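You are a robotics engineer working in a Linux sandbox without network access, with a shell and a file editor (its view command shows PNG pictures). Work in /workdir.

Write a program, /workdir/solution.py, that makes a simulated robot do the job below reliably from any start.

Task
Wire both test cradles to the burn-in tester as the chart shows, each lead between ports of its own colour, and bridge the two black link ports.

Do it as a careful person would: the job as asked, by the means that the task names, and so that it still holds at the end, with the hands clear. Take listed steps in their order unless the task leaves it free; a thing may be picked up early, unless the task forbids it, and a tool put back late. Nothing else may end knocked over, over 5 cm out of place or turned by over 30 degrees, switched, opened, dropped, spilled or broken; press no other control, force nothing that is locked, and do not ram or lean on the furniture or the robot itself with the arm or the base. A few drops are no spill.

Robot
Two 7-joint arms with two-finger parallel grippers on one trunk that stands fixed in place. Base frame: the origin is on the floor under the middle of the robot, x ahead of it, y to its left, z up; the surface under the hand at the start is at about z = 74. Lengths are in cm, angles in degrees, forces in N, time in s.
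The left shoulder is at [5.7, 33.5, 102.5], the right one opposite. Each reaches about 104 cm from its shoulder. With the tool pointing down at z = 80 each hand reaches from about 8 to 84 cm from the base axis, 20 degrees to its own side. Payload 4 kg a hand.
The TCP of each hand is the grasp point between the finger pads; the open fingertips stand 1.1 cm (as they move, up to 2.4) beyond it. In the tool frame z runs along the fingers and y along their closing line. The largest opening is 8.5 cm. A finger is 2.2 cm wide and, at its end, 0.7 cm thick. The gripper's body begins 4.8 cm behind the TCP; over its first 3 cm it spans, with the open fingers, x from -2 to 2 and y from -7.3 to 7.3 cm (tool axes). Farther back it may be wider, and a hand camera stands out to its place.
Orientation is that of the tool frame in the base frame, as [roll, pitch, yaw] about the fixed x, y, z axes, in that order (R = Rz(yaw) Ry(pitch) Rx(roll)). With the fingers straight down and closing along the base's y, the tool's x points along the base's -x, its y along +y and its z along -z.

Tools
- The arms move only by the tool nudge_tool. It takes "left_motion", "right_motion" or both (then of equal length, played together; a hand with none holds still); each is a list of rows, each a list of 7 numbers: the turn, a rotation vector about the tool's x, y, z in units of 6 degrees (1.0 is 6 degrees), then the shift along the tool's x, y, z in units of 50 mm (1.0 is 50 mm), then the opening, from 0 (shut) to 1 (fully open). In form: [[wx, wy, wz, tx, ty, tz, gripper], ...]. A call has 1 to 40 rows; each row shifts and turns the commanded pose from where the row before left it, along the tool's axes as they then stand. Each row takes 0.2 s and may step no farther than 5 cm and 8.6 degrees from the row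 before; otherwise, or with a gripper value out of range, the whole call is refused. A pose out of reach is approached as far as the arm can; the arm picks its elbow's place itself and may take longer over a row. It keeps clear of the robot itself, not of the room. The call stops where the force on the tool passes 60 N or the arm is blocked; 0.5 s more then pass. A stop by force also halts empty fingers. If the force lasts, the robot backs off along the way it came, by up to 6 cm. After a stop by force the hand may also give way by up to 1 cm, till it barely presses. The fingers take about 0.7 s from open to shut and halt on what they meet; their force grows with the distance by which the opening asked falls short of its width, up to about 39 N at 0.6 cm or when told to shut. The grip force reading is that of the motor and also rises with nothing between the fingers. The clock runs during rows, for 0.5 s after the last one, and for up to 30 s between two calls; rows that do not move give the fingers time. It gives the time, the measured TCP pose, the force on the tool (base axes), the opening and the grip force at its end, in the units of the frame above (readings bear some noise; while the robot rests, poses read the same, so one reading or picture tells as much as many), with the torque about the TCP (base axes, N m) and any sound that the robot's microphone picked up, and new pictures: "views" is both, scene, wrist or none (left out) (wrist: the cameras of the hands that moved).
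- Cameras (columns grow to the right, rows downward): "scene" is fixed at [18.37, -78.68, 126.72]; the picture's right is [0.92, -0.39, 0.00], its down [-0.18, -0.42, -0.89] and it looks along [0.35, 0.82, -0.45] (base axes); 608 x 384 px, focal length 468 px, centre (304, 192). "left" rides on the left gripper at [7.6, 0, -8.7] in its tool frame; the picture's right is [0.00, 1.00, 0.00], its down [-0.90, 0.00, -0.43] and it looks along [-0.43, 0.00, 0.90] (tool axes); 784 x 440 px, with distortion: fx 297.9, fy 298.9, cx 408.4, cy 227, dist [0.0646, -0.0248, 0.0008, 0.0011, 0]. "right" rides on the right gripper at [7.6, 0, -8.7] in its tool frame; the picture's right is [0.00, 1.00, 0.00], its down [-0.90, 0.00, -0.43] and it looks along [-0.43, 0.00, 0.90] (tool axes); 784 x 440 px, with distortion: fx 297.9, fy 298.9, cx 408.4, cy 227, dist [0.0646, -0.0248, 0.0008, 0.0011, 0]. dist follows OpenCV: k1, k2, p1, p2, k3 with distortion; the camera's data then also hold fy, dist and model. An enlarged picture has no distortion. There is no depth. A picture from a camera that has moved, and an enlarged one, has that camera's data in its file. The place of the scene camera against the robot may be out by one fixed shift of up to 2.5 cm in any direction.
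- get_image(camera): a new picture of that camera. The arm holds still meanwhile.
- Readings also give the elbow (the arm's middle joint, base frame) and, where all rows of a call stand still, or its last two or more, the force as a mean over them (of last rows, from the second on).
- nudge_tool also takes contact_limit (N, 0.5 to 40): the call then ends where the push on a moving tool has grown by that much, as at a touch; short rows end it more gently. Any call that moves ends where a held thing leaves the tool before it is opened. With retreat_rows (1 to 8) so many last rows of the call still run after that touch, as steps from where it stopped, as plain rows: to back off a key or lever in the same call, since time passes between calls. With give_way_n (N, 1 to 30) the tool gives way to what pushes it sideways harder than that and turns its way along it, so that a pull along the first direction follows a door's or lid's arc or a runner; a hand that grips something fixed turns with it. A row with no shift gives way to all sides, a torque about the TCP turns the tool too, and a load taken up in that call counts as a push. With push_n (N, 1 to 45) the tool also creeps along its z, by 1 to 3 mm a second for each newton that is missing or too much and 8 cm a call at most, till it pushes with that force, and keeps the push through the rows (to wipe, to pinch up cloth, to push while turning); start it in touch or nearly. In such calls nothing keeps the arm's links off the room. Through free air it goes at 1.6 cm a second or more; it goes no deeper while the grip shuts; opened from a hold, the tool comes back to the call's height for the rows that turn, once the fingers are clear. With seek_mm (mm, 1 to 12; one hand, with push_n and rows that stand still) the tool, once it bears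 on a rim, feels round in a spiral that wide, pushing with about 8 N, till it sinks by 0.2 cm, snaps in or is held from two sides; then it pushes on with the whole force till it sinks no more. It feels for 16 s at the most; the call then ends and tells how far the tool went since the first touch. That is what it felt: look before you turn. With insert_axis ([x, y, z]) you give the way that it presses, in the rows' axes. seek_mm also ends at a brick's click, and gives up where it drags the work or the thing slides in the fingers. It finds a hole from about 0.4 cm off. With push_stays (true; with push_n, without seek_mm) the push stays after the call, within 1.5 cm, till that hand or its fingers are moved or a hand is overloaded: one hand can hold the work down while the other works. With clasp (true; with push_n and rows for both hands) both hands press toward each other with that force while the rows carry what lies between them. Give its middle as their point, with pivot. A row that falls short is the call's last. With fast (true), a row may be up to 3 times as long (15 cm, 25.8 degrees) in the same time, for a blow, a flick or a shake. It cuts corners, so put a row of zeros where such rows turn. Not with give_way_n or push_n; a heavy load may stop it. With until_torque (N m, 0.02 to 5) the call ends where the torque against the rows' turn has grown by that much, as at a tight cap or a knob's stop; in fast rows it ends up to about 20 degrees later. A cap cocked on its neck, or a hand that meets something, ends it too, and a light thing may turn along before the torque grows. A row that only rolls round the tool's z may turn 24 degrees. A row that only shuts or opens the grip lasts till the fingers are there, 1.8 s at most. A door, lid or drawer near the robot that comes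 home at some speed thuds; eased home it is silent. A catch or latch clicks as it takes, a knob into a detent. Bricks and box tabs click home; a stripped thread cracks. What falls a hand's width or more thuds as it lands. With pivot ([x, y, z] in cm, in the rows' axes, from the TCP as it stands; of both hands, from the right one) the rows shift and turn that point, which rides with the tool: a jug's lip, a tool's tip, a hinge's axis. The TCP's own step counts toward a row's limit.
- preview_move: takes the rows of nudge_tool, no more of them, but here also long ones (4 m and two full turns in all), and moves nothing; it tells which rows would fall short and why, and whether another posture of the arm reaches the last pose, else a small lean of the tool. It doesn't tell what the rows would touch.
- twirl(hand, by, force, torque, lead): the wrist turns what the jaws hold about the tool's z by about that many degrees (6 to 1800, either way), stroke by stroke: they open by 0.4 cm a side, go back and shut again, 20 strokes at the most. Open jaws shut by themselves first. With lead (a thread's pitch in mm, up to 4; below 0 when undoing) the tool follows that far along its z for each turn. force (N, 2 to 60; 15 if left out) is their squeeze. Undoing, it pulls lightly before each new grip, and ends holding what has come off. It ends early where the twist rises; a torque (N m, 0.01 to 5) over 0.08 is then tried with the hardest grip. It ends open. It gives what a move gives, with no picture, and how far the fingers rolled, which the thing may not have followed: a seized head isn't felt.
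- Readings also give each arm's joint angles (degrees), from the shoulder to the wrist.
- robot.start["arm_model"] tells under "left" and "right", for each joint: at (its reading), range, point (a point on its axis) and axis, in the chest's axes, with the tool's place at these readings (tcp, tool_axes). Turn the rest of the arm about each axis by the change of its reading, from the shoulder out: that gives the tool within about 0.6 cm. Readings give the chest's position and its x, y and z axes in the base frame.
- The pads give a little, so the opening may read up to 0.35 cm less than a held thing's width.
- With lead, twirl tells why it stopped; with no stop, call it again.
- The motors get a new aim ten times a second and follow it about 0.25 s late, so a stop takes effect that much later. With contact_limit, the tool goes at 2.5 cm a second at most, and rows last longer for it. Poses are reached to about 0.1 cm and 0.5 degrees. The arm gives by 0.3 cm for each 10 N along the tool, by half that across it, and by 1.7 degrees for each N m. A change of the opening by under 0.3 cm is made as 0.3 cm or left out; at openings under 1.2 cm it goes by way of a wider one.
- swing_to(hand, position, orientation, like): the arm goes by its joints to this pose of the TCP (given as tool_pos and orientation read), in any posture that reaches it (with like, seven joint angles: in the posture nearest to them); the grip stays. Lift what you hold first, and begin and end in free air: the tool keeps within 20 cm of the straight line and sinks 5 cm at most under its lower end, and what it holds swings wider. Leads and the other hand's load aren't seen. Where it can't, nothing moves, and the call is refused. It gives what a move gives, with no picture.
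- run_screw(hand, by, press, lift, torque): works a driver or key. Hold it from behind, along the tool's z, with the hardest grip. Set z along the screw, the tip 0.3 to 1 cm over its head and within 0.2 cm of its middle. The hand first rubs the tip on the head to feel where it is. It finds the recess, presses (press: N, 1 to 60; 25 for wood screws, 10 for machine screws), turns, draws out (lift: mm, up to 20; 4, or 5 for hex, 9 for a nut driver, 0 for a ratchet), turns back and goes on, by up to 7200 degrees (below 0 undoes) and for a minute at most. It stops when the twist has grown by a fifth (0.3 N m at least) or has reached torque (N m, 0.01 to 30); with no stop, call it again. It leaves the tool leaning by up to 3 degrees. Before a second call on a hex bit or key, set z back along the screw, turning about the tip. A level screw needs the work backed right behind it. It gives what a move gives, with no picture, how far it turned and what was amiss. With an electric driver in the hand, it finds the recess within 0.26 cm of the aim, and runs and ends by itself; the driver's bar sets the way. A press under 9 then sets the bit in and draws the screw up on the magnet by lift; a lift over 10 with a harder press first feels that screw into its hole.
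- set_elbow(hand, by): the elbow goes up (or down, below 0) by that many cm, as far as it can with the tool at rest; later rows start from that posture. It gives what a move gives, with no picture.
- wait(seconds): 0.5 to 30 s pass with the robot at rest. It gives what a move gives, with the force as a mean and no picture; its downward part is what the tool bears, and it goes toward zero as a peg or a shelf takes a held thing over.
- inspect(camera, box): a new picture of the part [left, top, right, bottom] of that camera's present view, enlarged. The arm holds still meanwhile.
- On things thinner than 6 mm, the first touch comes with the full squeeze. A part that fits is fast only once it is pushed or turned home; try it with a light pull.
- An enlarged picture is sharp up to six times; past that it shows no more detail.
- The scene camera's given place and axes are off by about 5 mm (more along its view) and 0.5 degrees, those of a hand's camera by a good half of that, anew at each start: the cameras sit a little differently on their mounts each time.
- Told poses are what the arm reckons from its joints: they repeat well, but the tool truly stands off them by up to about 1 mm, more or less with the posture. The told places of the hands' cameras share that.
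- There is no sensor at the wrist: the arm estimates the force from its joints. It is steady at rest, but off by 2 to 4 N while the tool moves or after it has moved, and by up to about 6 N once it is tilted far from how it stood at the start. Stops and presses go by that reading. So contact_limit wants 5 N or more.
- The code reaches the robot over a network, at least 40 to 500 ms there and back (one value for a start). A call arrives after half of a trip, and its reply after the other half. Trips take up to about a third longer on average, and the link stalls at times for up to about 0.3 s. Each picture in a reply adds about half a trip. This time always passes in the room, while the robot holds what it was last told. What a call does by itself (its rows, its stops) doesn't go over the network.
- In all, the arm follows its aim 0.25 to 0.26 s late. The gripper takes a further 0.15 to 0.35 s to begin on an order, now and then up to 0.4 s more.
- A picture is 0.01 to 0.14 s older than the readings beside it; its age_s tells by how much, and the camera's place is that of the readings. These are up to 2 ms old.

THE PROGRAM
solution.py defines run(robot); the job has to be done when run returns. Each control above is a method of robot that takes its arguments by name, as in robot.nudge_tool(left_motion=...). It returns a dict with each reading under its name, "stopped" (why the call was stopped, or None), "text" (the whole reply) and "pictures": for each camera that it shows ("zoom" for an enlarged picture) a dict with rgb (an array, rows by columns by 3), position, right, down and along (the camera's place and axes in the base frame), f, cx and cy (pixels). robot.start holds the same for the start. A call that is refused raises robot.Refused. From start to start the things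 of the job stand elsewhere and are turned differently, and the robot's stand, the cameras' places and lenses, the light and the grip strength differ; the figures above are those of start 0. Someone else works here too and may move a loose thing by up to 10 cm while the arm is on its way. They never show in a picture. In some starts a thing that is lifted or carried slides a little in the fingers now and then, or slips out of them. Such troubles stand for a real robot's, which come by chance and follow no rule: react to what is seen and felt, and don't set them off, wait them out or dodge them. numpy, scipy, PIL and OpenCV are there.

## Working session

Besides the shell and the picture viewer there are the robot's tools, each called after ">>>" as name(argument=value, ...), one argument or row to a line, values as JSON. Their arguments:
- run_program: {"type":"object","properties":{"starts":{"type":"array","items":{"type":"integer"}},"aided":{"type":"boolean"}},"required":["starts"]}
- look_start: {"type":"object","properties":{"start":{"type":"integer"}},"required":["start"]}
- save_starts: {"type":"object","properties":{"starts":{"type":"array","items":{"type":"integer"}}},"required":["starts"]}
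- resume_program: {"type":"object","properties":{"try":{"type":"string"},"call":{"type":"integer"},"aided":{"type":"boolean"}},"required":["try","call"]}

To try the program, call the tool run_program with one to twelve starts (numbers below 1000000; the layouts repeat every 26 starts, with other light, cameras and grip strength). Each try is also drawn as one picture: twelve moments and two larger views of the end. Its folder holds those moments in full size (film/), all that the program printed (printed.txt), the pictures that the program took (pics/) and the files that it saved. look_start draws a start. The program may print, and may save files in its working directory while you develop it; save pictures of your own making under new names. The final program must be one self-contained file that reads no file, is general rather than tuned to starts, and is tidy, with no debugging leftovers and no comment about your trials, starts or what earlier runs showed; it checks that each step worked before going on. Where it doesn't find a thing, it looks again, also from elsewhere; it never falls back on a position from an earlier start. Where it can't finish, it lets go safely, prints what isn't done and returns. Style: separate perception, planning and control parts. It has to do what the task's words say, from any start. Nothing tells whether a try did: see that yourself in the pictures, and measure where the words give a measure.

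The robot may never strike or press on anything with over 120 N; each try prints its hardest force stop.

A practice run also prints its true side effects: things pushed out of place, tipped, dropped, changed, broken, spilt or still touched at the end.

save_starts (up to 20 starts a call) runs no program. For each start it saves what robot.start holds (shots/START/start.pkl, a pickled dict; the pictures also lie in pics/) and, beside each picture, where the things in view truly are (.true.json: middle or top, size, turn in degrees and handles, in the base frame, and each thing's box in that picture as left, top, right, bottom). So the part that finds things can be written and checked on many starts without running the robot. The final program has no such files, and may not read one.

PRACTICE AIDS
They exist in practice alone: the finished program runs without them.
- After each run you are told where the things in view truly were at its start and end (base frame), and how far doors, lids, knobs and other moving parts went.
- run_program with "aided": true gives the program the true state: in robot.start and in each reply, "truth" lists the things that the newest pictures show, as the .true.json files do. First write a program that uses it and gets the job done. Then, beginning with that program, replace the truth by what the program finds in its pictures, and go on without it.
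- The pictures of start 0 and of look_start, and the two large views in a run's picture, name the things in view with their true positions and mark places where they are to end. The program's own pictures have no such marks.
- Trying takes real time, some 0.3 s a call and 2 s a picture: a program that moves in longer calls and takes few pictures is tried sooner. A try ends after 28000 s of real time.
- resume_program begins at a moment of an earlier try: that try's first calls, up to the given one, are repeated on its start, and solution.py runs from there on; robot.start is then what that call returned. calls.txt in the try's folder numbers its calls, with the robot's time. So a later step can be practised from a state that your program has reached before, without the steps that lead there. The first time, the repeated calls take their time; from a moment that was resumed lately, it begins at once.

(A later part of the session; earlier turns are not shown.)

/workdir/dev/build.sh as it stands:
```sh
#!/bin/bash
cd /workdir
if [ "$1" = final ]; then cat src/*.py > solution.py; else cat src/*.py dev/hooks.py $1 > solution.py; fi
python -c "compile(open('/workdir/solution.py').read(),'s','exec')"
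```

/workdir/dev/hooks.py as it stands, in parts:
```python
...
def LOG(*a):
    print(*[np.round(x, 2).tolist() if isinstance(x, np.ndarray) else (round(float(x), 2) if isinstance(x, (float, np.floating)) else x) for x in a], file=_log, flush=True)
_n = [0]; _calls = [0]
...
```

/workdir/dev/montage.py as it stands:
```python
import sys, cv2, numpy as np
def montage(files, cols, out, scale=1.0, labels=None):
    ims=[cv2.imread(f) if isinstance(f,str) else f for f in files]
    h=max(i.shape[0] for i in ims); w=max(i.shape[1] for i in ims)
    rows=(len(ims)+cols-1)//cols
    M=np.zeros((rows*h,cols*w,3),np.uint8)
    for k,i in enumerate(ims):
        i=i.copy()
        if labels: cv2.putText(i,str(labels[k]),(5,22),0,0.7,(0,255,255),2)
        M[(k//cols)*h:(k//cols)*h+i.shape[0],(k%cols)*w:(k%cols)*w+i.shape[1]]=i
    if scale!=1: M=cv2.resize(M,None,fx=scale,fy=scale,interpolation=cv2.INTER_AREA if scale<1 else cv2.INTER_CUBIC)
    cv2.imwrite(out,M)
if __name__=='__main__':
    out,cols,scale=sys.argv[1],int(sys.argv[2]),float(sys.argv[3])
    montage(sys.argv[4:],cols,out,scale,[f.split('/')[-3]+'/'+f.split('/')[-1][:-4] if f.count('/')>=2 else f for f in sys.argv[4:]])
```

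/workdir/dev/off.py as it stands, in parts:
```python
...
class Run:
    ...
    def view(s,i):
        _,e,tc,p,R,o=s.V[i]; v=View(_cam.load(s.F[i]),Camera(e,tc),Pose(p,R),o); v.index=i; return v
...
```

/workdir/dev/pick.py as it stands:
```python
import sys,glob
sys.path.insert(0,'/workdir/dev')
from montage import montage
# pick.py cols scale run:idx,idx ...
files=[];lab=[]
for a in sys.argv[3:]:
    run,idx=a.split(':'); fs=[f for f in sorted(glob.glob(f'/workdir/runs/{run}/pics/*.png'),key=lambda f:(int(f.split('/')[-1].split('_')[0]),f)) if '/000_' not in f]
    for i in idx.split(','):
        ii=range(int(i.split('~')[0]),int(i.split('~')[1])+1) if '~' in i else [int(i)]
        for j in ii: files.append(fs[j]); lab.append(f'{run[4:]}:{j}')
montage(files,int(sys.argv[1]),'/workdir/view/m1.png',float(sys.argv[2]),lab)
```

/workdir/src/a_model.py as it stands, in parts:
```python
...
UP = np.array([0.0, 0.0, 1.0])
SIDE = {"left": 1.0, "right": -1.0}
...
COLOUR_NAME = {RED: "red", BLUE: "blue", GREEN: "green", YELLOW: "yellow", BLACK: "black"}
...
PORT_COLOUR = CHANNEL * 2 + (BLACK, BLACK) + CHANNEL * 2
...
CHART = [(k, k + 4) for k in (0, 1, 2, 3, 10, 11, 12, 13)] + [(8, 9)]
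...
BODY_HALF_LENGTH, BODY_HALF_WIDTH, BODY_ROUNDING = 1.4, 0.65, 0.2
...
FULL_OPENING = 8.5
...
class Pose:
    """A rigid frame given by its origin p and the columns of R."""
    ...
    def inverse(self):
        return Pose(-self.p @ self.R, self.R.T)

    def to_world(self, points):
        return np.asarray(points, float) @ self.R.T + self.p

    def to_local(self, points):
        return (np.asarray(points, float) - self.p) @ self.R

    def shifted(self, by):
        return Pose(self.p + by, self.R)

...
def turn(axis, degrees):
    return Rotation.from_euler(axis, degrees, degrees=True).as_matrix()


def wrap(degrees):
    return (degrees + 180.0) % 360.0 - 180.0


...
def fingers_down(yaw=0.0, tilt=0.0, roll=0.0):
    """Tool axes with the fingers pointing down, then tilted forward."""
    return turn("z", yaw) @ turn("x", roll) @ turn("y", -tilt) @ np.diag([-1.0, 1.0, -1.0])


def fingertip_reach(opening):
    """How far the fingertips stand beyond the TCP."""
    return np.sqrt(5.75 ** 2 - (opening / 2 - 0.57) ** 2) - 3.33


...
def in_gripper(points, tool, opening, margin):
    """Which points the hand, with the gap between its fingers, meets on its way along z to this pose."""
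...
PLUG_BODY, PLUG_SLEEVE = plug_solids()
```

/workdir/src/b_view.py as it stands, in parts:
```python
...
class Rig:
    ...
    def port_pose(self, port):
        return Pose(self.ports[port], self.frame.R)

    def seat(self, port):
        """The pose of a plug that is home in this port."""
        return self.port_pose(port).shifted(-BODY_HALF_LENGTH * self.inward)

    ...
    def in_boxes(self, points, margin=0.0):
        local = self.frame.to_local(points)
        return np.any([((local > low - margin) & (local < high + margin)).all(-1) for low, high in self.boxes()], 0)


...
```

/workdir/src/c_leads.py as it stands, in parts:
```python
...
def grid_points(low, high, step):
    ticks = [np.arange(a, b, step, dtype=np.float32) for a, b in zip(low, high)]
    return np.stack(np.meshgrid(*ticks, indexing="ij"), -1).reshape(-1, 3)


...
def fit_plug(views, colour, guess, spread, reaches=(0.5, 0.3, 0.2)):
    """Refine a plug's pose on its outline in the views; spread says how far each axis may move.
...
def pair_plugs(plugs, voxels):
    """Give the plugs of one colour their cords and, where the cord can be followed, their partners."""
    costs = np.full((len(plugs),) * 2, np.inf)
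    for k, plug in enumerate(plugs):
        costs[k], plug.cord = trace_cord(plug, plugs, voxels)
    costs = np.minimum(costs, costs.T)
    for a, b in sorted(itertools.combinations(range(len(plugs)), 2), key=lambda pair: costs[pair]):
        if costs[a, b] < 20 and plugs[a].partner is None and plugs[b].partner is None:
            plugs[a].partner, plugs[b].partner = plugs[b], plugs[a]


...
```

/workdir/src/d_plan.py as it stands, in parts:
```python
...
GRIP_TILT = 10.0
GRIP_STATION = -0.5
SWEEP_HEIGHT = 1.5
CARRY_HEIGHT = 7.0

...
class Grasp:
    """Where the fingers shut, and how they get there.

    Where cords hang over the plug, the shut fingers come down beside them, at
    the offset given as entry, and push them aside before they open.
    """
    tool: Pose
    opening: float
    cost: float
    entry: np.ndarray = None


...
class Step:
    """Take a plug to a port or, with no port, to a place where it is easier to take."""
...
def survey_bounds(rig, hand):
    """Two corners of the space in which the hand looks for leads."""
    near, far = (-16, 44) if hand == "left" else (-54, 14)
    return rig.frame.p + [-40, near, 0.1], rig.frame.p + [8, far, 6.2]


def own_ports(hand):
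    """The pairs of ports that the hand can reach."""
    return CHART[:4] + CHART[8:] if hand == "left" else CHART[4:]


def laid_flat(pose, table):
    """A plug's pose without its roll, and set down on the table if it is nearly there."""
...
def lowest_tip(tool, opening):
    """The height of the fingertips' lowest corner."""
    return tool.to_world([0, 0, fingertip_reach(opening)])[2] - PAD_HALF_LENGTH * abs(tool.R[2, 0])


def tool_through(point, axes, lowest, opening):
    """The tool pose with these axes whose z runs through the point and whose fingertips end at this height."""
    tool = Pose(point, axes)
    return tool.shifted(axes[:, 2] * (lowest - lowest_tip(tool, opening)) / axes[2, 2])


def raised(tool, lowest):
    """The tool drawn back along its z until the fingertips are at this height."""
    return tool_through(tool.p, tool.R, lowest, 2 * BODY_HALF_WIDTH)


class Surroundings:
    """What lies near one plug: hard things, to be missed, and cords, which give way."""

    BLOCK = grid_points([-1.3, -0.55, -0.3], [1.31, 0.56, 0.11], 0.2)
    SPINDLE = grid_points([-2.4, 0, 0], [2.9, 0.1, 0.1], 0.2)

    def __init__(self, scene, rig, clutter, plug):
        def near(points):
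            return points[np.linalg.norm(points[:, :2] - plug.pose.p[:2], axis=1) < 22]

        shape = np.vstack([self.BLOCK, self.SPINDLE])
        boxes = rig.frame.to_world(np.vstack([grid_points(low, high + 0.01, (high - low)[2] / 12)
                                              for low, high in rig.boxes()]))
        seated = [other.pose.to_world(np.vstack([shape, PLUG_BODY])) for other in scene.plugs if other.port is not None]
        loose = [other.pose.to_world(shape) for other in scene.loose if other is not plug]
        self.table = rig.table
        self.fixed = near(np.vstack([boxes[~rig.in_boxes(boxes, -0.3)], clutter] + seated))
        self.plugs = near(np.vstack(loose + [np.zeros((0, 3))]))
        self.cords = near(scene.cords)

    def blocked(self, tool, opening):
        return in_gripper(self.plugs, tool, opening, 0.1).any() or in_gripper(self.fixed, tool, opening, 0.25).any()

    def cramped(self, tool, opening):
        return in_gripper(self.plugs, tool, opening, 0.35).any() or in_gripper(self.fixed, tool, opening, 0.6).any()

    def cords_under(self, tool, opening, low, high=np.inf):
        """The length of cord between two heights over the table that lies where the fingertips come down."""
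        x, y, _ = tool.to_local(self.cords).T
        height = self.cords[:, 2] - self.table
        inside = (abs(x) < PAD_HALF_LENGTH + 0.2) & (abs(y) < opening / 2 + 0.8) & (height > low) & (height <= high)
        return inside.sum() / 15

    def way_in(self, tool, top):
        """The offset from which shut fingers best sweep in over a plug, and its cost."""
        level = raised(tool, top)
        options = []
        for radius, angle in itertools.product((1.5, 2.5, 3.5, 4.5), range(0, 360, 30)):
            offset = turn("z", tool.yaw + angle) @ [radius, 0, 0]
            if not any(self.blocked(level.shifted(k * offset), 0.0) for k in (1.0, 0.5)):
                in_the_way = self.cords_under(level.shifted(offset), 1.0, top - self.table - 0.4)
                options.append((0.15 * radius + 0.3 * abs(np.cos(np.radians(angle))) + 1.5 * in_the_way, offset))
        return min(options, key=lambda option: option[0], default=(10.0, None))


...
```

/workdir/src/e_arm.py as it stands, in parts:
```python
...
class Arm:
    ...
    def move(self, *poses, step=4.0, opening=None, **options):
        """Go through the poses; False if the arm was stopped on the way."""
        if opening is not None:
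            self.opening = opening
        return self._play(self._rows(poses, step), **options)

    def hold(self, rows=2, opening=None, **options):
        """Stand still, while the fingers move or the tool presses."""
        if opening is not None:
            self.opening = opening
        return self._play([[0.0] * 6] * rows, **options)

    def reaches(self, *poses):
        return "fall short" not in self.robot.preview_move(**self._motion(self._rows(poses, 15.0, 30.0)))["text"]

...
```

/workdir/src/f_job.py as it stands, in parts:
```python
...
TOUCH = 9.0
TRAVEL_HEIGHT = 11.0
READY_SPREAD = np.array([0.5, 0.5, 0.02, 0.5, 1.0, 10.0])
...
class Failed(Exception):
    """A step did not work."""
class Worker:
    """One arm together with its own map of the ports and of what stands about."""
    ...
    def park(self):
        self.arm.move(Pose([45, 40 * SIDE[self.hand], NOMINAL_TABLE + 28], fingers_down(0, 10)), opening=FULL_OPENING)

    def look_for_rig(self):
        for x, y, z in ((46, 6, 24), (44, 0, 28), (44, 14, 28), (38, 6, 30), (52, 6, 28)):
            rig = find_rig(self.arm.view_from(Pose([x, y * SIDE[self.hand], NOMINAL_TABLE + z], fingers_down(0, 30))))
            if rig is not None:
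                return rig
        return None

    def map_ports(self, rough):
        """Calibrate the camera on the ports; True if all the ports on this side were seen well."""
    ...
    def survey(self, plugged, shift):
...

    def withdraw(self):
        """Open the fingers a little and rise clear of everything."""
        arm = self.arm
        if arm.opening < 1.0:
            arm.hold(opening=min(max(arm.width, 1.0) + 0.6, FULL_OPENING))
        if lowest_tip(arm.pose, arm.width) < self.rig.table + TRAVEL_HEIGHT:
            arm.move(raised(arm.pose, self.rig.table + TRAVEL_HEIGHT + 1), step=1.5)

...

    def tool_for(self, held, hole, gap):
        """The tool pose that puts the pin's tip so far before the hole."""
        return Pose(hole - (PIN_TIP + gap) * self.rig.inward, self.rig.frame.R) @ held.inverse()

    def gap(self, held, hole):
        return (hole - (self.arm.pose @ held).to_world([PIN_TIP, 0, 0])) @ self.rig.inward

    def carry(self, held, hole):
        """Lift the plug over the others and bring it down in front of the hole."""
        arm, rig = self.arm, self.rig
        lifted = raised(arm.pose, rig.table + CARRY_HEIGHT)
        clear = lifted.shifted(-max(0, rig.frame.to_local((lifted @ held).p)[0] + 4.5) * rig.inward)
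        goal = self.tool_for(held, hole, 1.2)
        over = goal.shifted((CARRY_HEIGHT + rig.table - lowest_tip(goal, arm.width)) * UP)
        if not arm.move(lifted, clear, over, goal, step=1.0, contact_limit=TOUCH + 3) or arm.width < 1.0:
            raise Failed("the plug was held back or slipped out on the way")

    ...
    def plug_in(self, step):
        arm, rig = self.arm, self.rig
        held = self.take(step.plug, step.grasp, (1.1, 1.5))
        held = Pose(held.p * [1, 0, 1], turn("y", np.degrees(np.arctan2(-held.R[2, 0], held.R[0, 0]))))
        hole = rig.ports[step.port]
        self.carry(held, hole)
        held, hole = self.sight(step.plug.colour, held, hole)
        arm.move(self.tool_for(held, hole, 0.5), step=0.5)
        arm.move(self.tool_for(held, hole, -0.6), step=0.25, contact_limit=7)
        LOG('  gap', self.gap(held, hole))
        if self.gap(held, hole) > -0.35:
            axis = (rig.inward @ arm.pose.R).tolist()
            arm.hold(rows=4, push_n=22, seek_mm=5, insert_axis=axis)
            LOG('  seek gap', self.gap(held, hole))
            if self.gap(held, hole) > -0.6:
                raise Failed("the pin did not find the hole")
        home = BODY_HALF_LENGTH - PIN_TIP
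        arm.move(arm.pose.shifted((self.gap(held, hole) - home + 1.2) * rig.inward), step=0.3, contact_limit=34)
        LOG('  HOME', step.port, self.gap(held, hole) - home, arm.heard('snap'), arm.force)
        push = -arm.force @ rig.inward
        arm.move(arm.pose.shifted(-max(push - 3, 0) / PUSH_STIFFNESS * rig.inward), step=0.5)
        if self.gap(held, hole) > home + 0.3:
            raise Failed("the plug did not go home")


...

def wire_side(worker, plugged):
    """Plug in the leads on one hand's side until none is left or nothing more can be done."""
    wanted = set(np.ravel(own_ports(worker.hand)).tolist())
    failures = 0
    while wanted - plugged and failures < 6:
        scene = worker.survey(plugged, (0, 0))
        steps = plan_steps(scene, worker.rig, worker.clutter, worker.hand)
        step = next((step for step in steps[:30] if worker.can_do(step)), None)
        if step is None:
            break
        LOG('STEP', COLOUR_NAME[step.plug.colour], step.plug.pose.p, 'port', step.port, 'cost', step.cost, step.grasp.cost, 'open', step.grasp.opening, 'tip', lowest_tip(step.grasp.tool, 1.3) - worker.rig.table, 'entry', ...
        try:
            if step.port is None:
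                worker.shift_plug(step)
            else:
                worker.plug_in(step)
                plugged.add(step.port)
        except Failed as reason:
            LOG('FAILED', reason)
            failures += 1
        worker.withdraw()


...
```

View /workdir/view/m1.png

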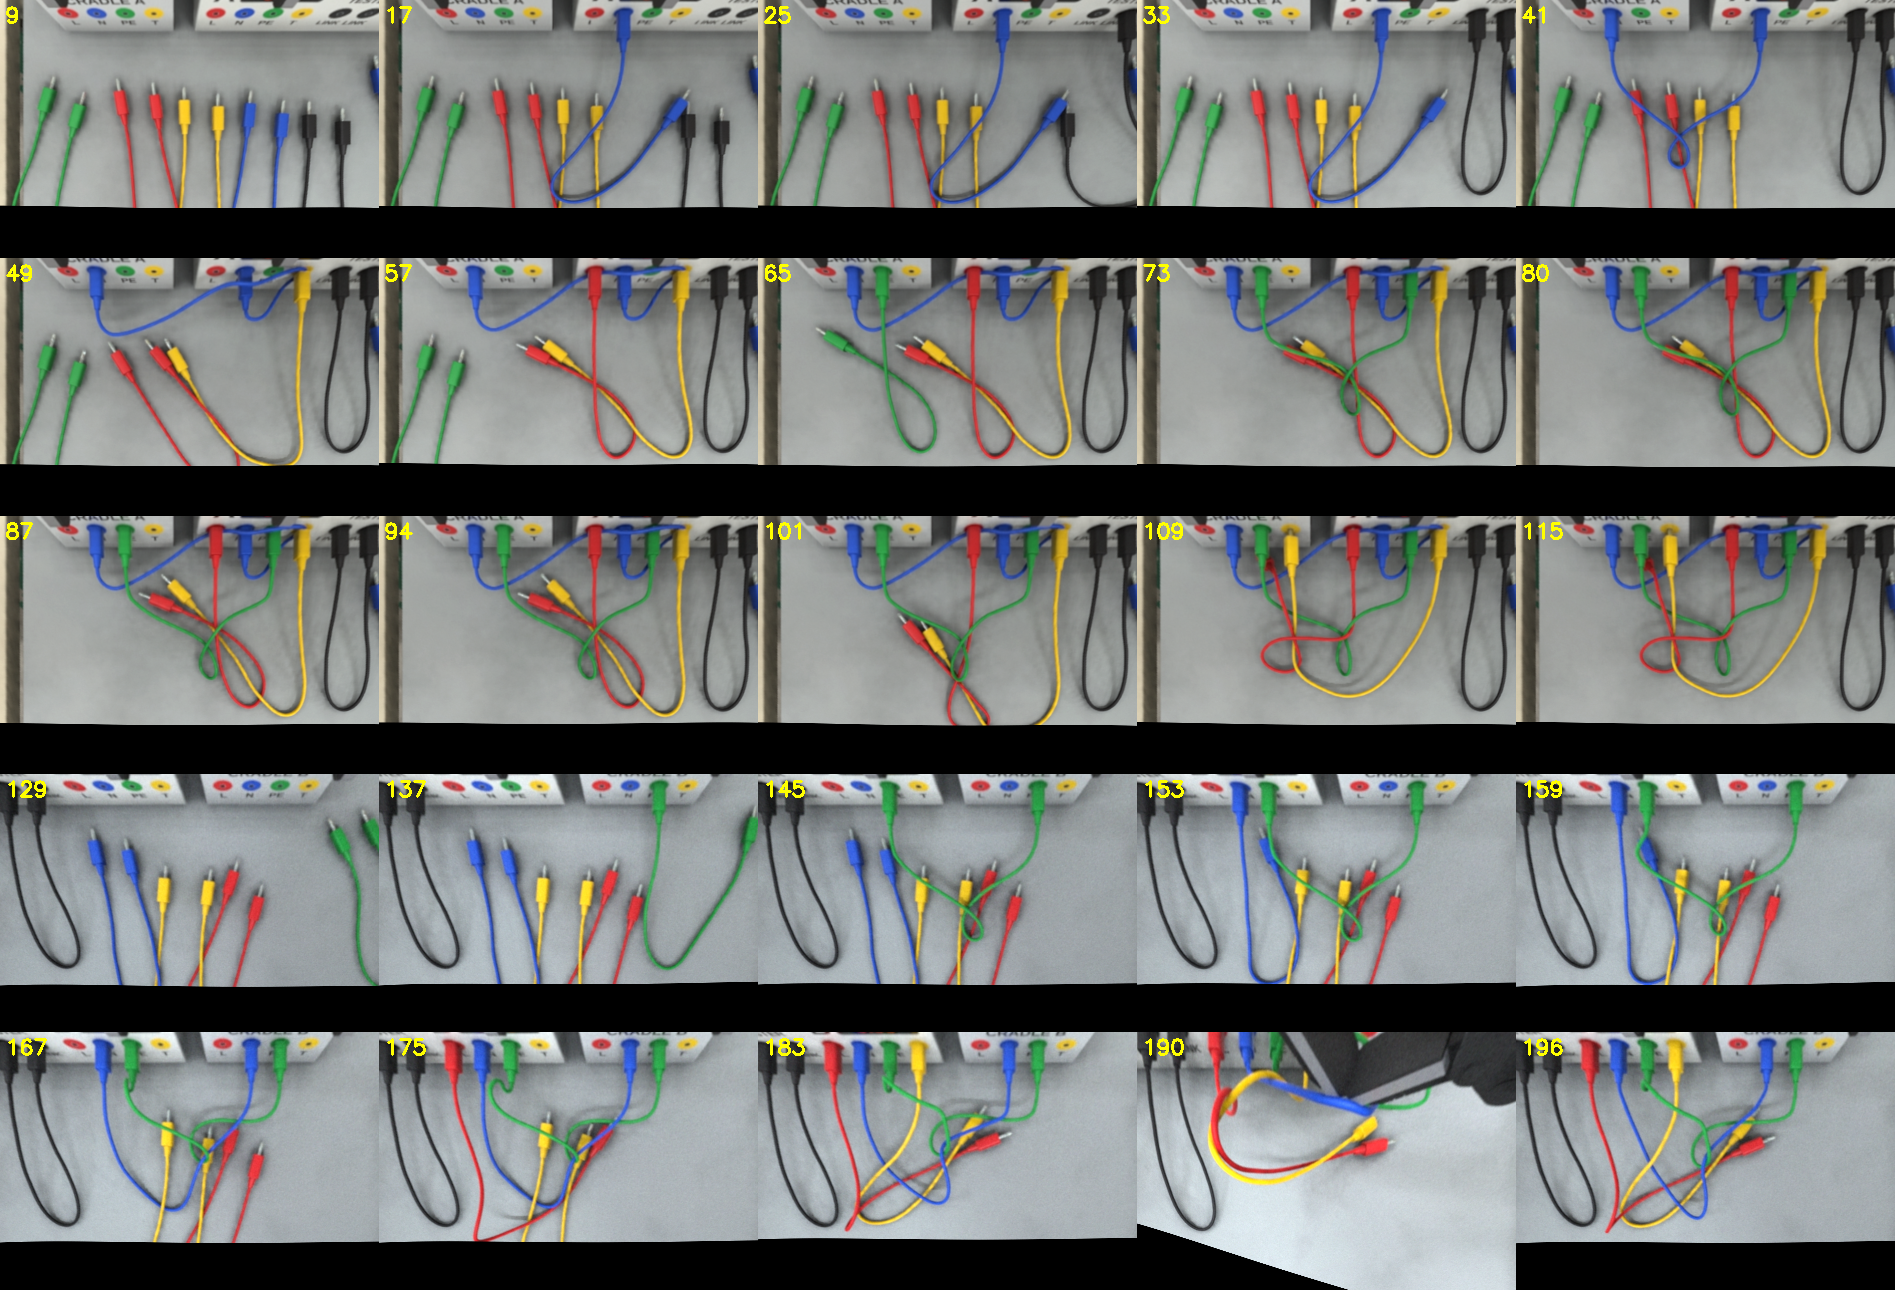

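```bash
cd /workdir; grep -A12 "ready 189" runs/008_start0/log.txt | cut -c1-330; grep "went since" runs/008_start0/log.txt | sed 's/.*went since/went since/' | cut -c1-150; grep -A1 "STEP blue \[58.66" -A3 runs/008_start0/log.txt | cut -c1-300; python dev/pick.py 3 0.75 008_start0:189,190,191,48,108,107
```

```text
  ready 189 q 0.74 [0.15, -0.09, 0.0] 1.0
   mv r t 1012.8 4 {'contact_limit': 9.0} [50.74, -15.29, 76.5] [-179.9, -0.1, 119.2] F [1.3, 0.6, 2.9] w 1.2 j7 76.0 []
   mv r t 1014.2 2 {} [50.73, -15.29, 76.49] [-179.9, -0.1, 119.1] F [1.4, 0.7, 3.0] w 0.29 j7 76.0 []
   mv r t 1017.9 29 {'contact_limit': 9.0} [47.12, -19.08, 77.66] [179.3, 0.6, 151.4] F [5.1, 3.3, 0.4] w 0.29 j7 100.3 ["stopped in row 16 (right hand): the force on the tool changed by as much as was asked; the commanded pose now lies on the row's line, as far along as the tool got"]
   mv r t 1019.3 2 {} [47.13, -19.1, 77.62] [179.6, 0.8, 152.0] F [4.0, 1.2, 1.2] w 1.52 j7 100.5 []
   mv r t 1021.4 8 {} [48.14, -19.26, 87.8] [178.5, 1.9, 151.4] F [29.2, 1.1, -18.5] w 1.6 j7 107.7 []
   mv r t 1022.5 5 {} [49.37, -17.84, 88.96] [177.6, 5.2, 162.4] F [30.4, 4.7, -15.4] w 5.11 j7 114.6 ['stops so far: 1, the hardest at 66 N', 'stopped in row 3 (right hand): the force on the tool passed its limit at 66 N (the readings are from after the stop); the commanded pose is now the measured one']
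   mv r t 1024.2 8 {} [50.05, -10.44, 91.02] [-177.3, 6.6, 177.3] F [1.5, 1.2, 1.3] w 7.35 j7 117.1 ['stops so far: 2, the hardest at 66 N', 'stopped in row 5 (right hand): the force on the tool passed its limit at 62 N (the readings are from after the stop); the commanded pose is now the measured one']
   mv r t 1026.5 4 {} [58.41, -4.13, 93.89] [-179.4, -4.6, 179.6] F [2.8, -0.1, 1.6] w 8.51 j7 133.8 ['stops so far: 2, the hardest at 66 N']
   mv r t 1028.5 6 {} [57.62, -23.42, 93.95] [179.7, -5.1, -179.5] F [2.3, 0.0, 0.9] w 8.51 j7 147.7 ['stops so far: 2, the hardest at 66 N']
   mv r t 1030.8 6 {} [59.45, -42.9, 94.05] [-179.8, -4.8, -179.9] F [2.0, 0.5, 1.2] w 8.51 j7 167.2 ['stops so far: 2, the hardest at 66 N']
   mv r t 1033.4 6 {} [43.6, -33.75, 94.11] [179.8, -5.1, -179.8] F [1.5, 0.0, 1.7] w 8.51 j7 154.5 ['stops so far: 2, the hardest at 66 N']
SCENE 190 cpu 7.36 red(54.1,-24.0,1.0|-67 q0.68 single) red10(63.0,-7.0,4.2|0 q1.00 single) blu5(62.9,9.9,4.2|0 q1.00 single) blu11(63.0,-10.0,4.2|0 q1.00 single) blu15(63.1,-25.5,4.2|0 q1.00 single) gre6(62.9,6.9,4.2|0 q1.00 single) gre12(63.0,-13.0,4.2|0 q1.00 single) gre16(63.1,-28.4,4.2|0 q1.00 single) yel7(63.0,3.9,4.2|0 q1
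went since the first touch: [1.22, 0.0, 0.15]', 'stopped in row 4 (left hand): it sank and bears again, or is held from two sides; the commanded pose 
went since the first touch: [2.64, 0.59, 0.62]', 'stopped in row 4 (left hand): it sank and bears again, or is held from two sides; the commanded pose
went since the first touch: [1.02, 0.01, 0.03]', 'stopped in row 4 (right hand): it sank and bears again, or is held from two sides; the commanded pos
STEP blue [58.66, -11.47, 74.81] port 15 cost -1.13 1.52 open 2.6 tip 0.15 entry [1.33, -3.24, 0.0] place None
   mv r t 818.4 7 {} [57.36, -15.88, 87.65] [179.8, 10.0, -157.8] F [1.7, 1.0, 0.3] w 0.0 j7 144.4 []
   mv r t 824.2 14 {'contact_limit': 9.0} [58.22, -13.37, 78.12] [-179.6, 10.0, -157.7] F [0.4, -2.4, 0.7] w 0.0 j7 135.8 ["stopped in row 14 (right hand): the force on the tool changed by as much as was asked; the commanded pose now lies on the row's line, as far along as the tool got"]
FAILED something is in the way of the fingers
```

View /workdir/view/m1.png

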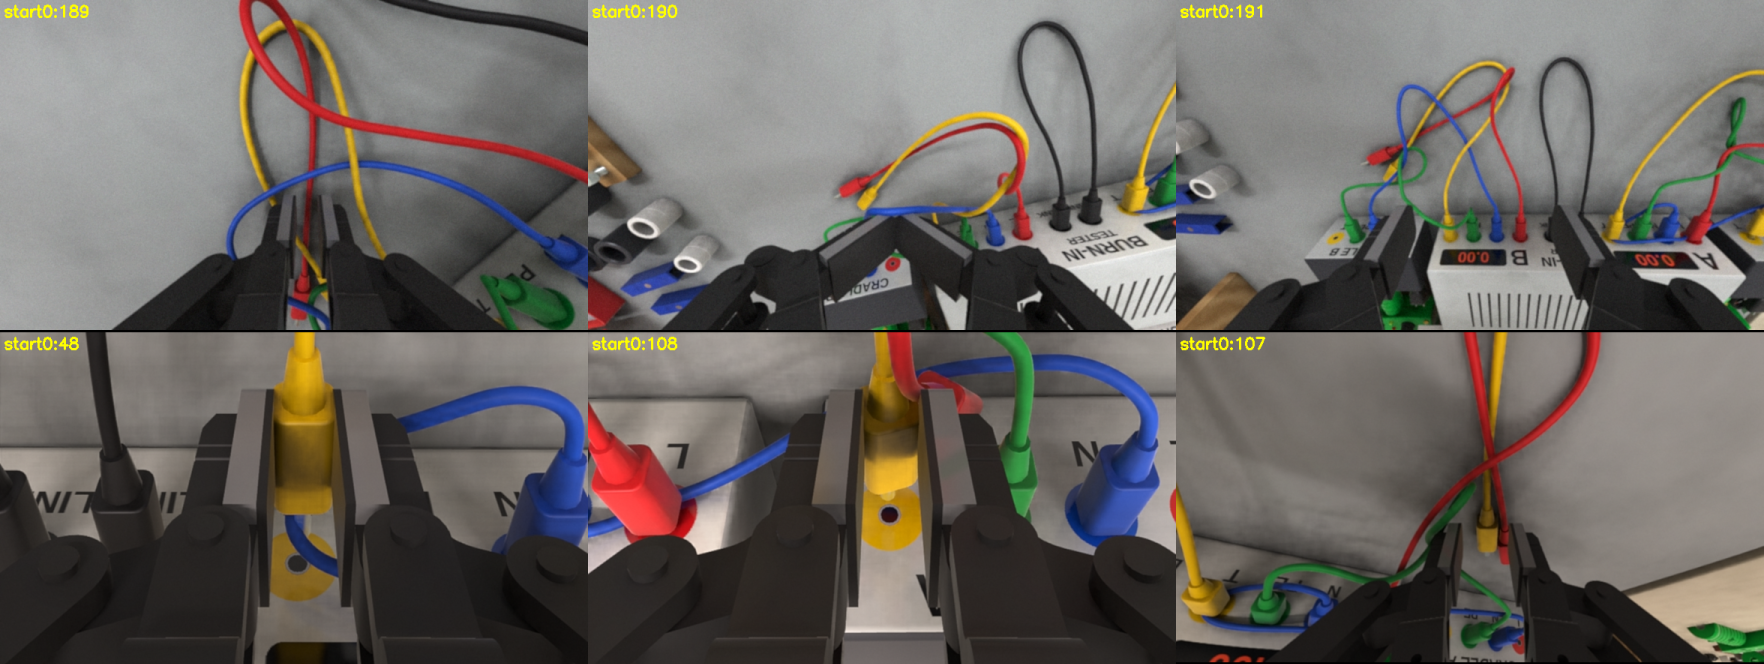

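```bash
cd /workdir; python - <<'E'
s=open('src/d_plan.py').read()
a=s.index('class Surroundings:')
s=s[:a]+'''class Surroundings:
    """What lies near one plug: hard things, to be missed, and cords, which give way."""

    SHAPE = np.vstack([grid_points([-1.3, -0.55, 0.1], [1.31, 0.56, 0.11], 0.2),
                       grid_points([-2.4, 0, 0], [2.9, 0.1, 0.1], 0.2)])

    def __init__(self, scene, rig, clutter, plug):
        def near(parts, radius):
            points = np.vstack(parts + [np.zeros((0, 3))])
            return points[np.linalg.norm(points[:, :2] - plug.pose.p[:2], axis=1) < radius]

        boxes = rig.frame.to_world(np.vstack([grid_points(low, high + 0.01, (high - low)[2] / 12)
                                              for low, high in rig.boxes()]))
        seated = [other.pose.to_world(np.vstack([self.SHAPE, PLUG_BODY])) for other in scene.plugs if other.port is not None]
        self.table = rig.table
        self.fixed = near([boxes[~rig.in_boxes(boxes, -0.3)], clutter] + seated, 16)
        self.plugs = near([other.pose.to_world(self.SHAPE) for other in scene.loose if other is not plug], 13)
        self.cords = near([scene.cords], 15)

    def blocked(self, tool, opening):
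        return in_gripper(self.plugs, tool, opening, 0.15).any() or in_gripper(self.fixed, tool, opening, 0.25).any()

    def cramped(self, tool, opening):
        return in_gripper(self.plugs, tool, opening, 0.35).any() or in_gripper(self.fixed, tool, opening, 0.6).any()

    def bumps(self, pose):
        """Whether a plug in this pose would run into another one or into something fixed."""
        for points, margin in ((self.plugs, -0.15), (self.fixed, 0.3)):
            x, y, z = pose.to_local(points).T
            if ((abs(x - 0.2) < 2.7) & (abs(y) < np.where(abs(x) < 1.5, 0.65, 0.3) + margin) & (z < 1.5)).any():
                return True
        return False

    def cord_length(self, tool, ahead, half_width, heights):
        """How much cord lies in a rectangle round the tool's z, between two heights over the table."""
        x, y, _ = tool.to_local(self.cords).T
        z = self.cords[:, 2] - self.table
        inside = (-x > ahead[0]) & (-x < ahead[1]) & (abs(y) < half_width) & (z > heights[0]) & (z <= heights[1])
        return max(0.0, inside.sum() / 15 - 0.15)

    def lifting_cost(self, tool, top):
        """How likely a plug that is lifted here takes a cord along."""
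        top -= self.table
        return (3.0 * min(self.cord_length(tool, (0.0, 3.9), 0.8, (top - 0.45, 99)), 2)
                + 0.8 * min(self.cord_length(tool, (-2.4, 0.0), 0.7, (top - 0.2, 99)), 2))

    def way_in(self, tool, pose, opening, lifts):
        """The best offset by which the fingers come and go, or None for straight down and up, and its cost."""
        top = pose.p[2] + BODY_HALF_WIDTH
        heights = (top - self.table - 0.3, 99)
        straight = 2.0 * self.cord_length(tool, (-1.3, 1.3), opening / 2 + 0.7, heights)
        options = [(straight + lifts * self.lifting_cost(tool, top), None)]
        if options[0][0] > 0.8:
            level = sweeping_pose(tool, top)
            for radius, angle in itertools.product((1.2, 2.0, 3.0, 4.2, 5.5), range(0, 360, 30)):
                offset = turn("z", tool.yaw + angle) @ [radius, 0, 0]
                if any(self.blocked(level.shifted(k * offset), 0.0) for k in (1.0, 0.5, 0.0)):
                    continue
                cost = 0.7 + 0.2 * radius + 2.0 * self.cord_length(level.shifted(offset), (-1.3, 1.3), 1.2, heights)
                cost += 0.15 * max(radius - 2, 0) * self.cord_length(level.shifted(offset / 2), (-1.1, 1.1), 0.8, heights)
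                if lifts:
                    cost += self.lifting_cost(tool.shifted(offset), top) + 0.3 * max(np.cos(np.radians(angle)), 0)
                    cost += 1.0 * (self.bumps(pose.shifted(offset)) or self.blocked(tool.shifted(offset), 1.3))
                    cost += 9.0 * in_gripper(self.fixed, tool.shifted(offset), 1.3, 0.2).any()
                options.append((cost, offset))
        return min(options, key=lambda option: option[0])


def sweeping_pose(tool, top):
    """The upright tool just over a plug whose top is at this height."""
    return tool_through(raised(tool, top).to_world([0, 0, fingertip_reach(0.0)]), fingers_down(tool.yaw), top + 0.15, 0.0)


def grips(pose, around):
    """The ways in which the fingers fit round a plug's body, best first."""
    underside = max(pose.p[2] - BODY_HALF_WIDTH, around.table)
    found = []
    for (opening, side, skew, penalty), station in itertools.product(
            [(2.6, 0, 0, 0), (2.1, 0, 0, 0.2), (2.1, 0.2, 0, 0.4), (2.1, -0.2, 0, 0.4), (1.8, 0.05, 0, 0.7),
             (1.8, -0.05, 0, 0.7), (3.0, 0, 16, 1.5), (3.0, 0, -16, 1.5)], (GRIP_STATION, GRIP_STATION - 0.4)):
        point, axes = pose.to_world([station, side, 0]), pose.R @ fingers_down(skew, GRIP_TILT)
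        tool = tool_through(point, axes, underside + 0.2, opening)
        if around.blocked(tool, opening):
            continue
        cost = penalty + 0.6 * (station != GRIP_STATION) + 0.8 * around.cramped(tool, opening)
        if underside < around.table + 0.25 and around.cord_length(tool, (-1.2, 1.2), opening / 2 + 0.7, (0, 0.65)) > 0:
            tool, cost = tool_through(point, axes, around.table + 0.4, opening), cost + 0.5
        cost += 1.0 * around.cord_length(tool, (-1.2, 1.2), opening / 2 + 0.5, (underside - around.table + 0.65, 1.1))
        found.append(Grasp(tool, opening, cost))
    return sorted(found, key=lambda grasp: grasp.cost)


def body_grasps(pose, around):
    """Ways to take a plug so that it can be plugged in, best first."""
    found = grips(pose, around)
    if not found:
        return []
    extra, entry = around.way_in(found[0].tool, pose, found[0].opening, lifts=True)
    return [Grasp(grasp.tool, grasp.opening, grasp.cost + extra, entry) for grasp in found]


def presses(pose, around):
    """Ways to set the shut fingers on top of a plug in order to slide it, best first."""
    found = []
    for side, skew in itertools.product((0, 0.35, -0.35), (0, 45, -45, 90, -90, 180)):
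        tool = tool_through(pose.to_world([0, side, 0]), fingers_down(pose.yaw + skew), pose.p[2] + BODY_HALF_WIDTH, 0.0)
        if not around.blocked(tool, 0.0):
            beside = in_gripper(around.plugs, tool.shifted(-0.8 * UP), 0.0, 0.1).sum()
            found.append(Grasp(tool, 0.0, 0.2 * (side != 0) + abs(skew) / 200 + min(0.2 * beside, 3)))
    found.sort(key=lambda grasp: grasp.cost)
    if not found:
        return []
    extra, entry = around.way_in(found[0].tool, pose, 0.6, lifts=False)
    return [Grasp(grasp.tool, 0.0, grasp.cost + extra, entry) for grasp in found]


def better_places(pose, around, rig, turn_by):
    """Poses to which a plug could be slid so that it is easier to take, with their costs, best first."""
    top = pose.p[2] + BODY_HALF_WIDTH
    heights = (top - around.table - 0.3, 99)
    options = []
    for radius, angle in itertools.product((1.5, 2.5, 4.0, 6.0), range(30, 360, 30)):
        offset = turn("z", pose.yaw + angle) @ [radius, 0, 0]
        place = Pose([*(pose.p + offset)[:2], around.table + BODY_HALF_WIDTH], turn("z", pose.yaw + turn_by))
        x, y, _ = rig.frame.to_local(place.p)
        found = grips(place, around)
        if not found or x < -27 or y > max(34, rig.frame.to_local(pose.p)[1]):
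            continue
        tool = found[0].tool
        cost = found[0].cost + 0.2 * radius + around.lifting_cost(tool, top)
        cost += 2.0 * around.cord_length(tool, (-1.3, 1.3), 2.0, heights)
        cost += 2.0 * any(around.bumps(pose.shifted(k * offset)) for k in (0.35, 0.7, 1.0))
        cost += 0.3 * radius * around.cord_length(tool.shifted(-offset / 2), (-1.1, 1.1), 0.8, heights)
        options.append((cost, place))
    return sorted(options, key=lambda option: option[0])


def covering(port, lead, scene, rig):
    """How much a cord from this port would hang over the other leads' loose plugs."""
    spots = [rig.port_pose(port).to_local(other.pose.to_world([0.7, 0, 0])) for other in scene.loose if other not in lead]
    return sum(0.8 * np.exp(-(y / 2.2) ** 2) for x, y, _ in spots if x > -17)


def opening_moves(first, scene, rig, hand):
    """The port for a free lead's first plug, and the trouble that this is likely to cause.

    The left plug goes to the left port so that the cord is not twisted. The
    cord's spring then swings the second plug away from the first one.
    """
    second = first.partner
    used = {plug.port for plug in scene.plugs}
    side = np.sign((second.pose.p - first.pose.p) @ rig.leftward)
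    for pair in own_ports(hand):
        if PORT_COLOUR[pair[0]] == first.colour and not used & set(pair):
            port = pair[int(side > 0)]
            cost = sum(covering(k, (first, second), scene, rig) for k in pair) + 0.5 * (side != SIDE[hand])
            cost += 0.03 * abs((rig.ports[port] - first.pose.p) @ rig.leftward)
            cost += np.clip(side * (rig.ports[port] - second.pose.p) @ rig.leftward / 1.5 + 1.5, 0, 2.5)
            for other in scene.loose:
                x, y, _ = (other.pose.p - second.pose.p) @ rig.frame.R
                if other not in (first, second) and -5 < x < 8 and side * y > 0:
                    cost += np.clip((7 - side * y) / 2, 0, 1.5)
            yield port, cost


def outermost(plug, scene, hand):
    """Whether no other free lead of the plug's colour lies further to the hand's side."""
    def offset(one):
        return SIDE[hand] * (one.pose.p[1] + one.partner.pose.p[1])

    return all(offset(other) <= offset(plug) for other in scene.loose
               if other.colour == plug.colour and other.partner is not None and other.partner.port is None)


def destinations(scene, rig, hand):
    """The (plug, port, cost) that could come next; a lead that has been begun is finished first."""
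    used = {plug.port for plug in scene.plugs}
    for plug in scene.loose:
        if plug.partner is None:
            continue
        if plug.partner.port is not None:
            for pair in own_ports(hand):
                if plug.partner.port in pair:
                    yield from ((plug, port, -6.0) for port in pair if port not in used)
        elif outermost(plug, scene, hand):
            yield from ((plug, port, cost) for port, cost in opening_moves(plug, scene, rig, hand))


def plan_steps(scene, rig, clutter, hand, mishaps):
    """What the hand could do next, best first; mishaps are the steps that have failed."""
    def penalty(plug, slides):
        return 2.5 * sum(np.linalg.norm(step.plug.pose.p - plug.pose.p) < 1.2 and (step.port is None) == slides
                         for step in mishaps)

    steps, wanted = [], []
    for plug, port, cost in destinations(scene, rig, hand):
        around, pose = Surroundings(scene, rig, clutter, plug), laid_flat(plug.pose, rig.table)
        steps += [Step(plug, grasp, cost + grasp.cost + penalty(plug, False), port) for grasp in body_grasps(pose, around)]
        wanted.append((cost, plug, pose, around))
    best = min((step.cost for step in steps), default=np.inf)
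    for cost, plug, pose, around in sorted(wanted, key=lambda item: item[0])[:2]:
        heading = wrap(pose.yaw - rig.yaw)
        awkward = not -40 < SIDE[hand] * heading < 130
        if cost + SLIDE_COST < best or awkward:
            places = better_places(pose, around, rig, -np.clip(heading, -60, 60) if awkward else 0.0)
            for (extra, place), grasp in itertools.product(places[penalty(plug, True) > 0:][:2], presses(pose, around)):
                steps.append(Step(plug, grasp, cost + SLIDE_COST + extra + grasp.cost + penalty(plug, True), place=place))
    return sorted(steps, key=lambda step: step.cost)


'''
s=s.replace("SWEEP_HEIGHT = 1.5\n","SLIDE_COST = 2.0\n")
s=s.replace('''    Where cords hang over the plug, the shut fingers come down beside them, at
    the offset given as entry, and push them aside before they open.''','''    Where cords hang over the plug, the shut fingers come down beside them, at
    the offset given as entry, and push them aside before they open. The plug
    is drawn back to that offset before it is lifted.''')
s=s.replace("rig.frame.p + [8, far, 6.2]","rig.frame.p + [8, far, 8.0]")
open('src/d_plan.py','w').write(s)

s=open('src/f_job.py').read()
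a=s.index('    def withdraw(self):'); b=s.index('    def tool_for(')
s=s[:a]+'''    def withdraw(self, aside=None):
        """Let go and rise clear of everything, working loose from any cord that has caught on the fingers."""
        arm, height = self.arm, self.rig.table + TRAVEL_HEIGHT + 3
        if arm.opening < 1.0 < arm.width:
            arm.hold(opening=min(arm.width + 0.6, FULL_OPENING))
        if aside is not None:
            arm.move(arm.pose.shifted(0.3 * UP), arm.pose.shifted(0.3 * UP + aside), step=0.5, contact_limit=TOUCH)
        start = raised(arm.pose, lowest_tip(arm.pose, arm.width) + 1.0)
        for ahead, opening in ((0, arm.opening), (1, 3.5), (-2, 3.5), (0, 6.0)):
            if lowest_tip(arm.pose, arm.width) > height - 1:
                return
            if opening != arm.opening or ahead:
                arm.move(start, start.shifted(ahead * self.rig.inward), step=0.5, opening=opening, contact_limit=TOUCH)
            arm.move(raised(arm.pose, height), step=1.0, contact_limit=TOUCH)

    def can_do(self, step):
        tool = step.grasp.tool
        goal = step.place if step.port is None else self.rig.seat(step.port).shifted(self.rig.inward)
        return self.arm.reaches(raised(tool, self.rig.table + TRAVEL_HEIGHT), tool,
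                                goal @ laid_flat(step.plug.pose, self.rig.table).inverse() @ tool)

    def approach(self, plug, grasp):
        """Bring the fingers just over a plug and look at it again.

        Returns the plug's pose and the grasp's tool pose, both corrected.
        """
        arm, table = self.arm, self.rig.table
        lying = laid_flat(plug.pose, table)
        top = lying.p[2] + BODY_HALF_WIDTH
        ready = raised(grasp.tool, top + 0.25)
        if grasp.entry is None:
            path, opening = [ready], grasp.opening
        else:
            level = sweeping_pose(grasp.tool, top)
            path, opening = [level.shifted(grasp.entry), level, ready], 0.0
        arm.move(raised(path[0], table + TRAVEL_HEIGHT), opening=opening)
        arm.move(*path, step=1.0, contact_limit=TOUCH)
        if np.linalg.norm(arm.pose.p - ready.p) > 0.7:
            raise Failed("something is in the way of the fingers")
        arm.hold(opening=grasp.opening)
        seen, quality = fit_plug([arm.view()], plug.colour, lying, READY_SPREAD)
        LOG('  ready', _n[0] - 1, 'q', quality, lying.to_local(seen.p), seen.yaw - lying.yaw)
        if quality < 0.4:
            raise Failed("the plug is not where it was")
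        seen = laid_flat(seen, table)
        return seen, seen @ lying.inverse() @ grasp.tool

    def slide(self, step):
        """Press a fingertip on a plug and slide it to a better place."""
        arm = self.arm
        pose, tool = self.approach(step.plug, step.grasp)
        arm.move(tool.shifted(0.2 * UP), tool, step=0.5, contact_limit=TOUCH)
        goal = Pose(arm.pose.p + (step.place.p - pose.p) * [1, 1, 0], turn("z", step.place.yaw - pose.yaw) @ arm.pose.R)
        arm.move(*[arm.pose] * 6, goal, step=0.4, push_n=8)

    def take(self, plug, grasp):
        """Shut the fingers on a plug's body. Returns the plug's pose in the tool's frame."""
        arm = self.arm
        pose, tool = self.approach(plug, grasp)
        arm.move(raised(tool, pose.p[2] + BODY_HALF_WIDTH + 0.2), tool, step=0.5, contact_limit=TOUCH)
        if np.linalg.norm(arm.pose.p - tool.p) > 0.3:
            raise Failed("the fingers came down on something")
        arm.hold(opening=0.0)
        if not 1.1 < arm.width < 1.45:
            raise Failed("the fingers did not shut on the plug alone")
        held = arm.pose.inverse() @ pose
        return Pose(held.p * [1, 0, 1], turn("y", np.degrees(np.arctan2(-held.R[2, 0], held.R[0, 0]))))

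'''+s[b:]
s=s.replace('''    def carry(self, held, hole):''','''    def carry(self, held, hole, aside):''')
s=s.replace('''        lifted = raised(arm.pose, rig.table + CARRY_HEIGHT)
''','''        low = [] if aside is None else [arm.pose.shifted(0.2 * UP), arm.pose.shifted(0.2 * UP + aside)]
        lifted = raised(([arm.pose] + low)[-1], rig.table + CARRY_HEIGHT)
''').replace("arm.move(lifted, clear, over, goal,","arm.move(*low, lifted, clear, over, goal,")
s=s.replace('''        held = self.take(step.plug, step.grasp, (1.1, 1.5))
        held = Pose(held.p * [1, 0, 1], turn("y", np.degrees(np.arctan2(-held.R[2, 0], held.R[0, 0]))))
''','''        held = self.take(step.plug, step.grasp)
''').replace("self.carry(held, hole)","self.carry(held, hole, step.grasp.entry)")
s=s.replace('''        if self.gap(held, hole) > home + 0.3:
''','''        LOG('  relaxed', (arm.pose @ held).to_world([2.2, 0, 0]) - hole, arm.force)
        if self.gap(held, hole) > home + 0.15 or arm.width < 1.1:
''')
a=s.index('def wire_side')
s=s[:a]+'''def wire_side(worker, plugged, wanted):
    """Plug in the leads on one hand's side until none is left or nothing more can be done."""
    mishaps, looks = [], 0
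    for _ in range(24):
        if not wanted - plugged and len(plugged & set(CHART[-1])) != 1 or len(mishaps) > 6:
            break
        scene = worker.survey(plugged, (0, 0))
        t = time.time()
        steps = plan_steps(scene, worker.rig, worker.clutter, worker.hand, mishaps)
        step = next((step for step in steps[:40] if worker.can_do(step)), None)
        if step is None:
            LOG('NOSTEP', len(steps))
            break
        LOG('STEP', COLOUR_NAME[step.plug.colour], step.plug.pose.p, round(step.plug.pose.yaw), 'port', step.port, 'cost', step.cost, step.grasp.cost, 'open', step.grasp.opening, 'tip', lowest_tip(step.grasp.tool, 1.3) - worker.rig.table, 'entry', step.grasp.entry, 'place', None if step.place is None else step.place.p, 'cpu', time.time() - t)
        aside = None
        try:
            if step.port is None:
                mishaps.append(step)
                worker.slide(step)
            else:
                worker.plug_in(step)
                plugged.add(step.port)
        except Failed as reason:
            LOG('FAILED', reason)
            mishaps.append(step)
        worker.withdraw(aside)


def run(robot):
    workers = [Worker(robot, hand) for hand in SIDE]
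    plugged = set()
    workers[1].park()
    rig = workers[0].look_for_rig()
    for worker, wanted in zip(workers, (range(8), range(8, 18))):
        if worker.map_ports(rig):
            rig = worker.rig
            wire_side(worker, plugged, set(wanted))
            worker.survey(plugged, (0, 0))
        worker.park()
    print("missing", sorted(set(range(18)) - plugged))
'''
open('src/f_job.py','w').write(s)

s=open('src/c_leads.py').read()
s=s.replace('''            plugs[a].partner, plugs[b].partner = plugs[b], plugs[a]
''','''            plugs[a].partner, plugs[b].partner = plugs[b], plugs[a]
''')
open('src/c_leads.py','w').write(s)
E
dev/build.sh
```

```text
(no output)
```

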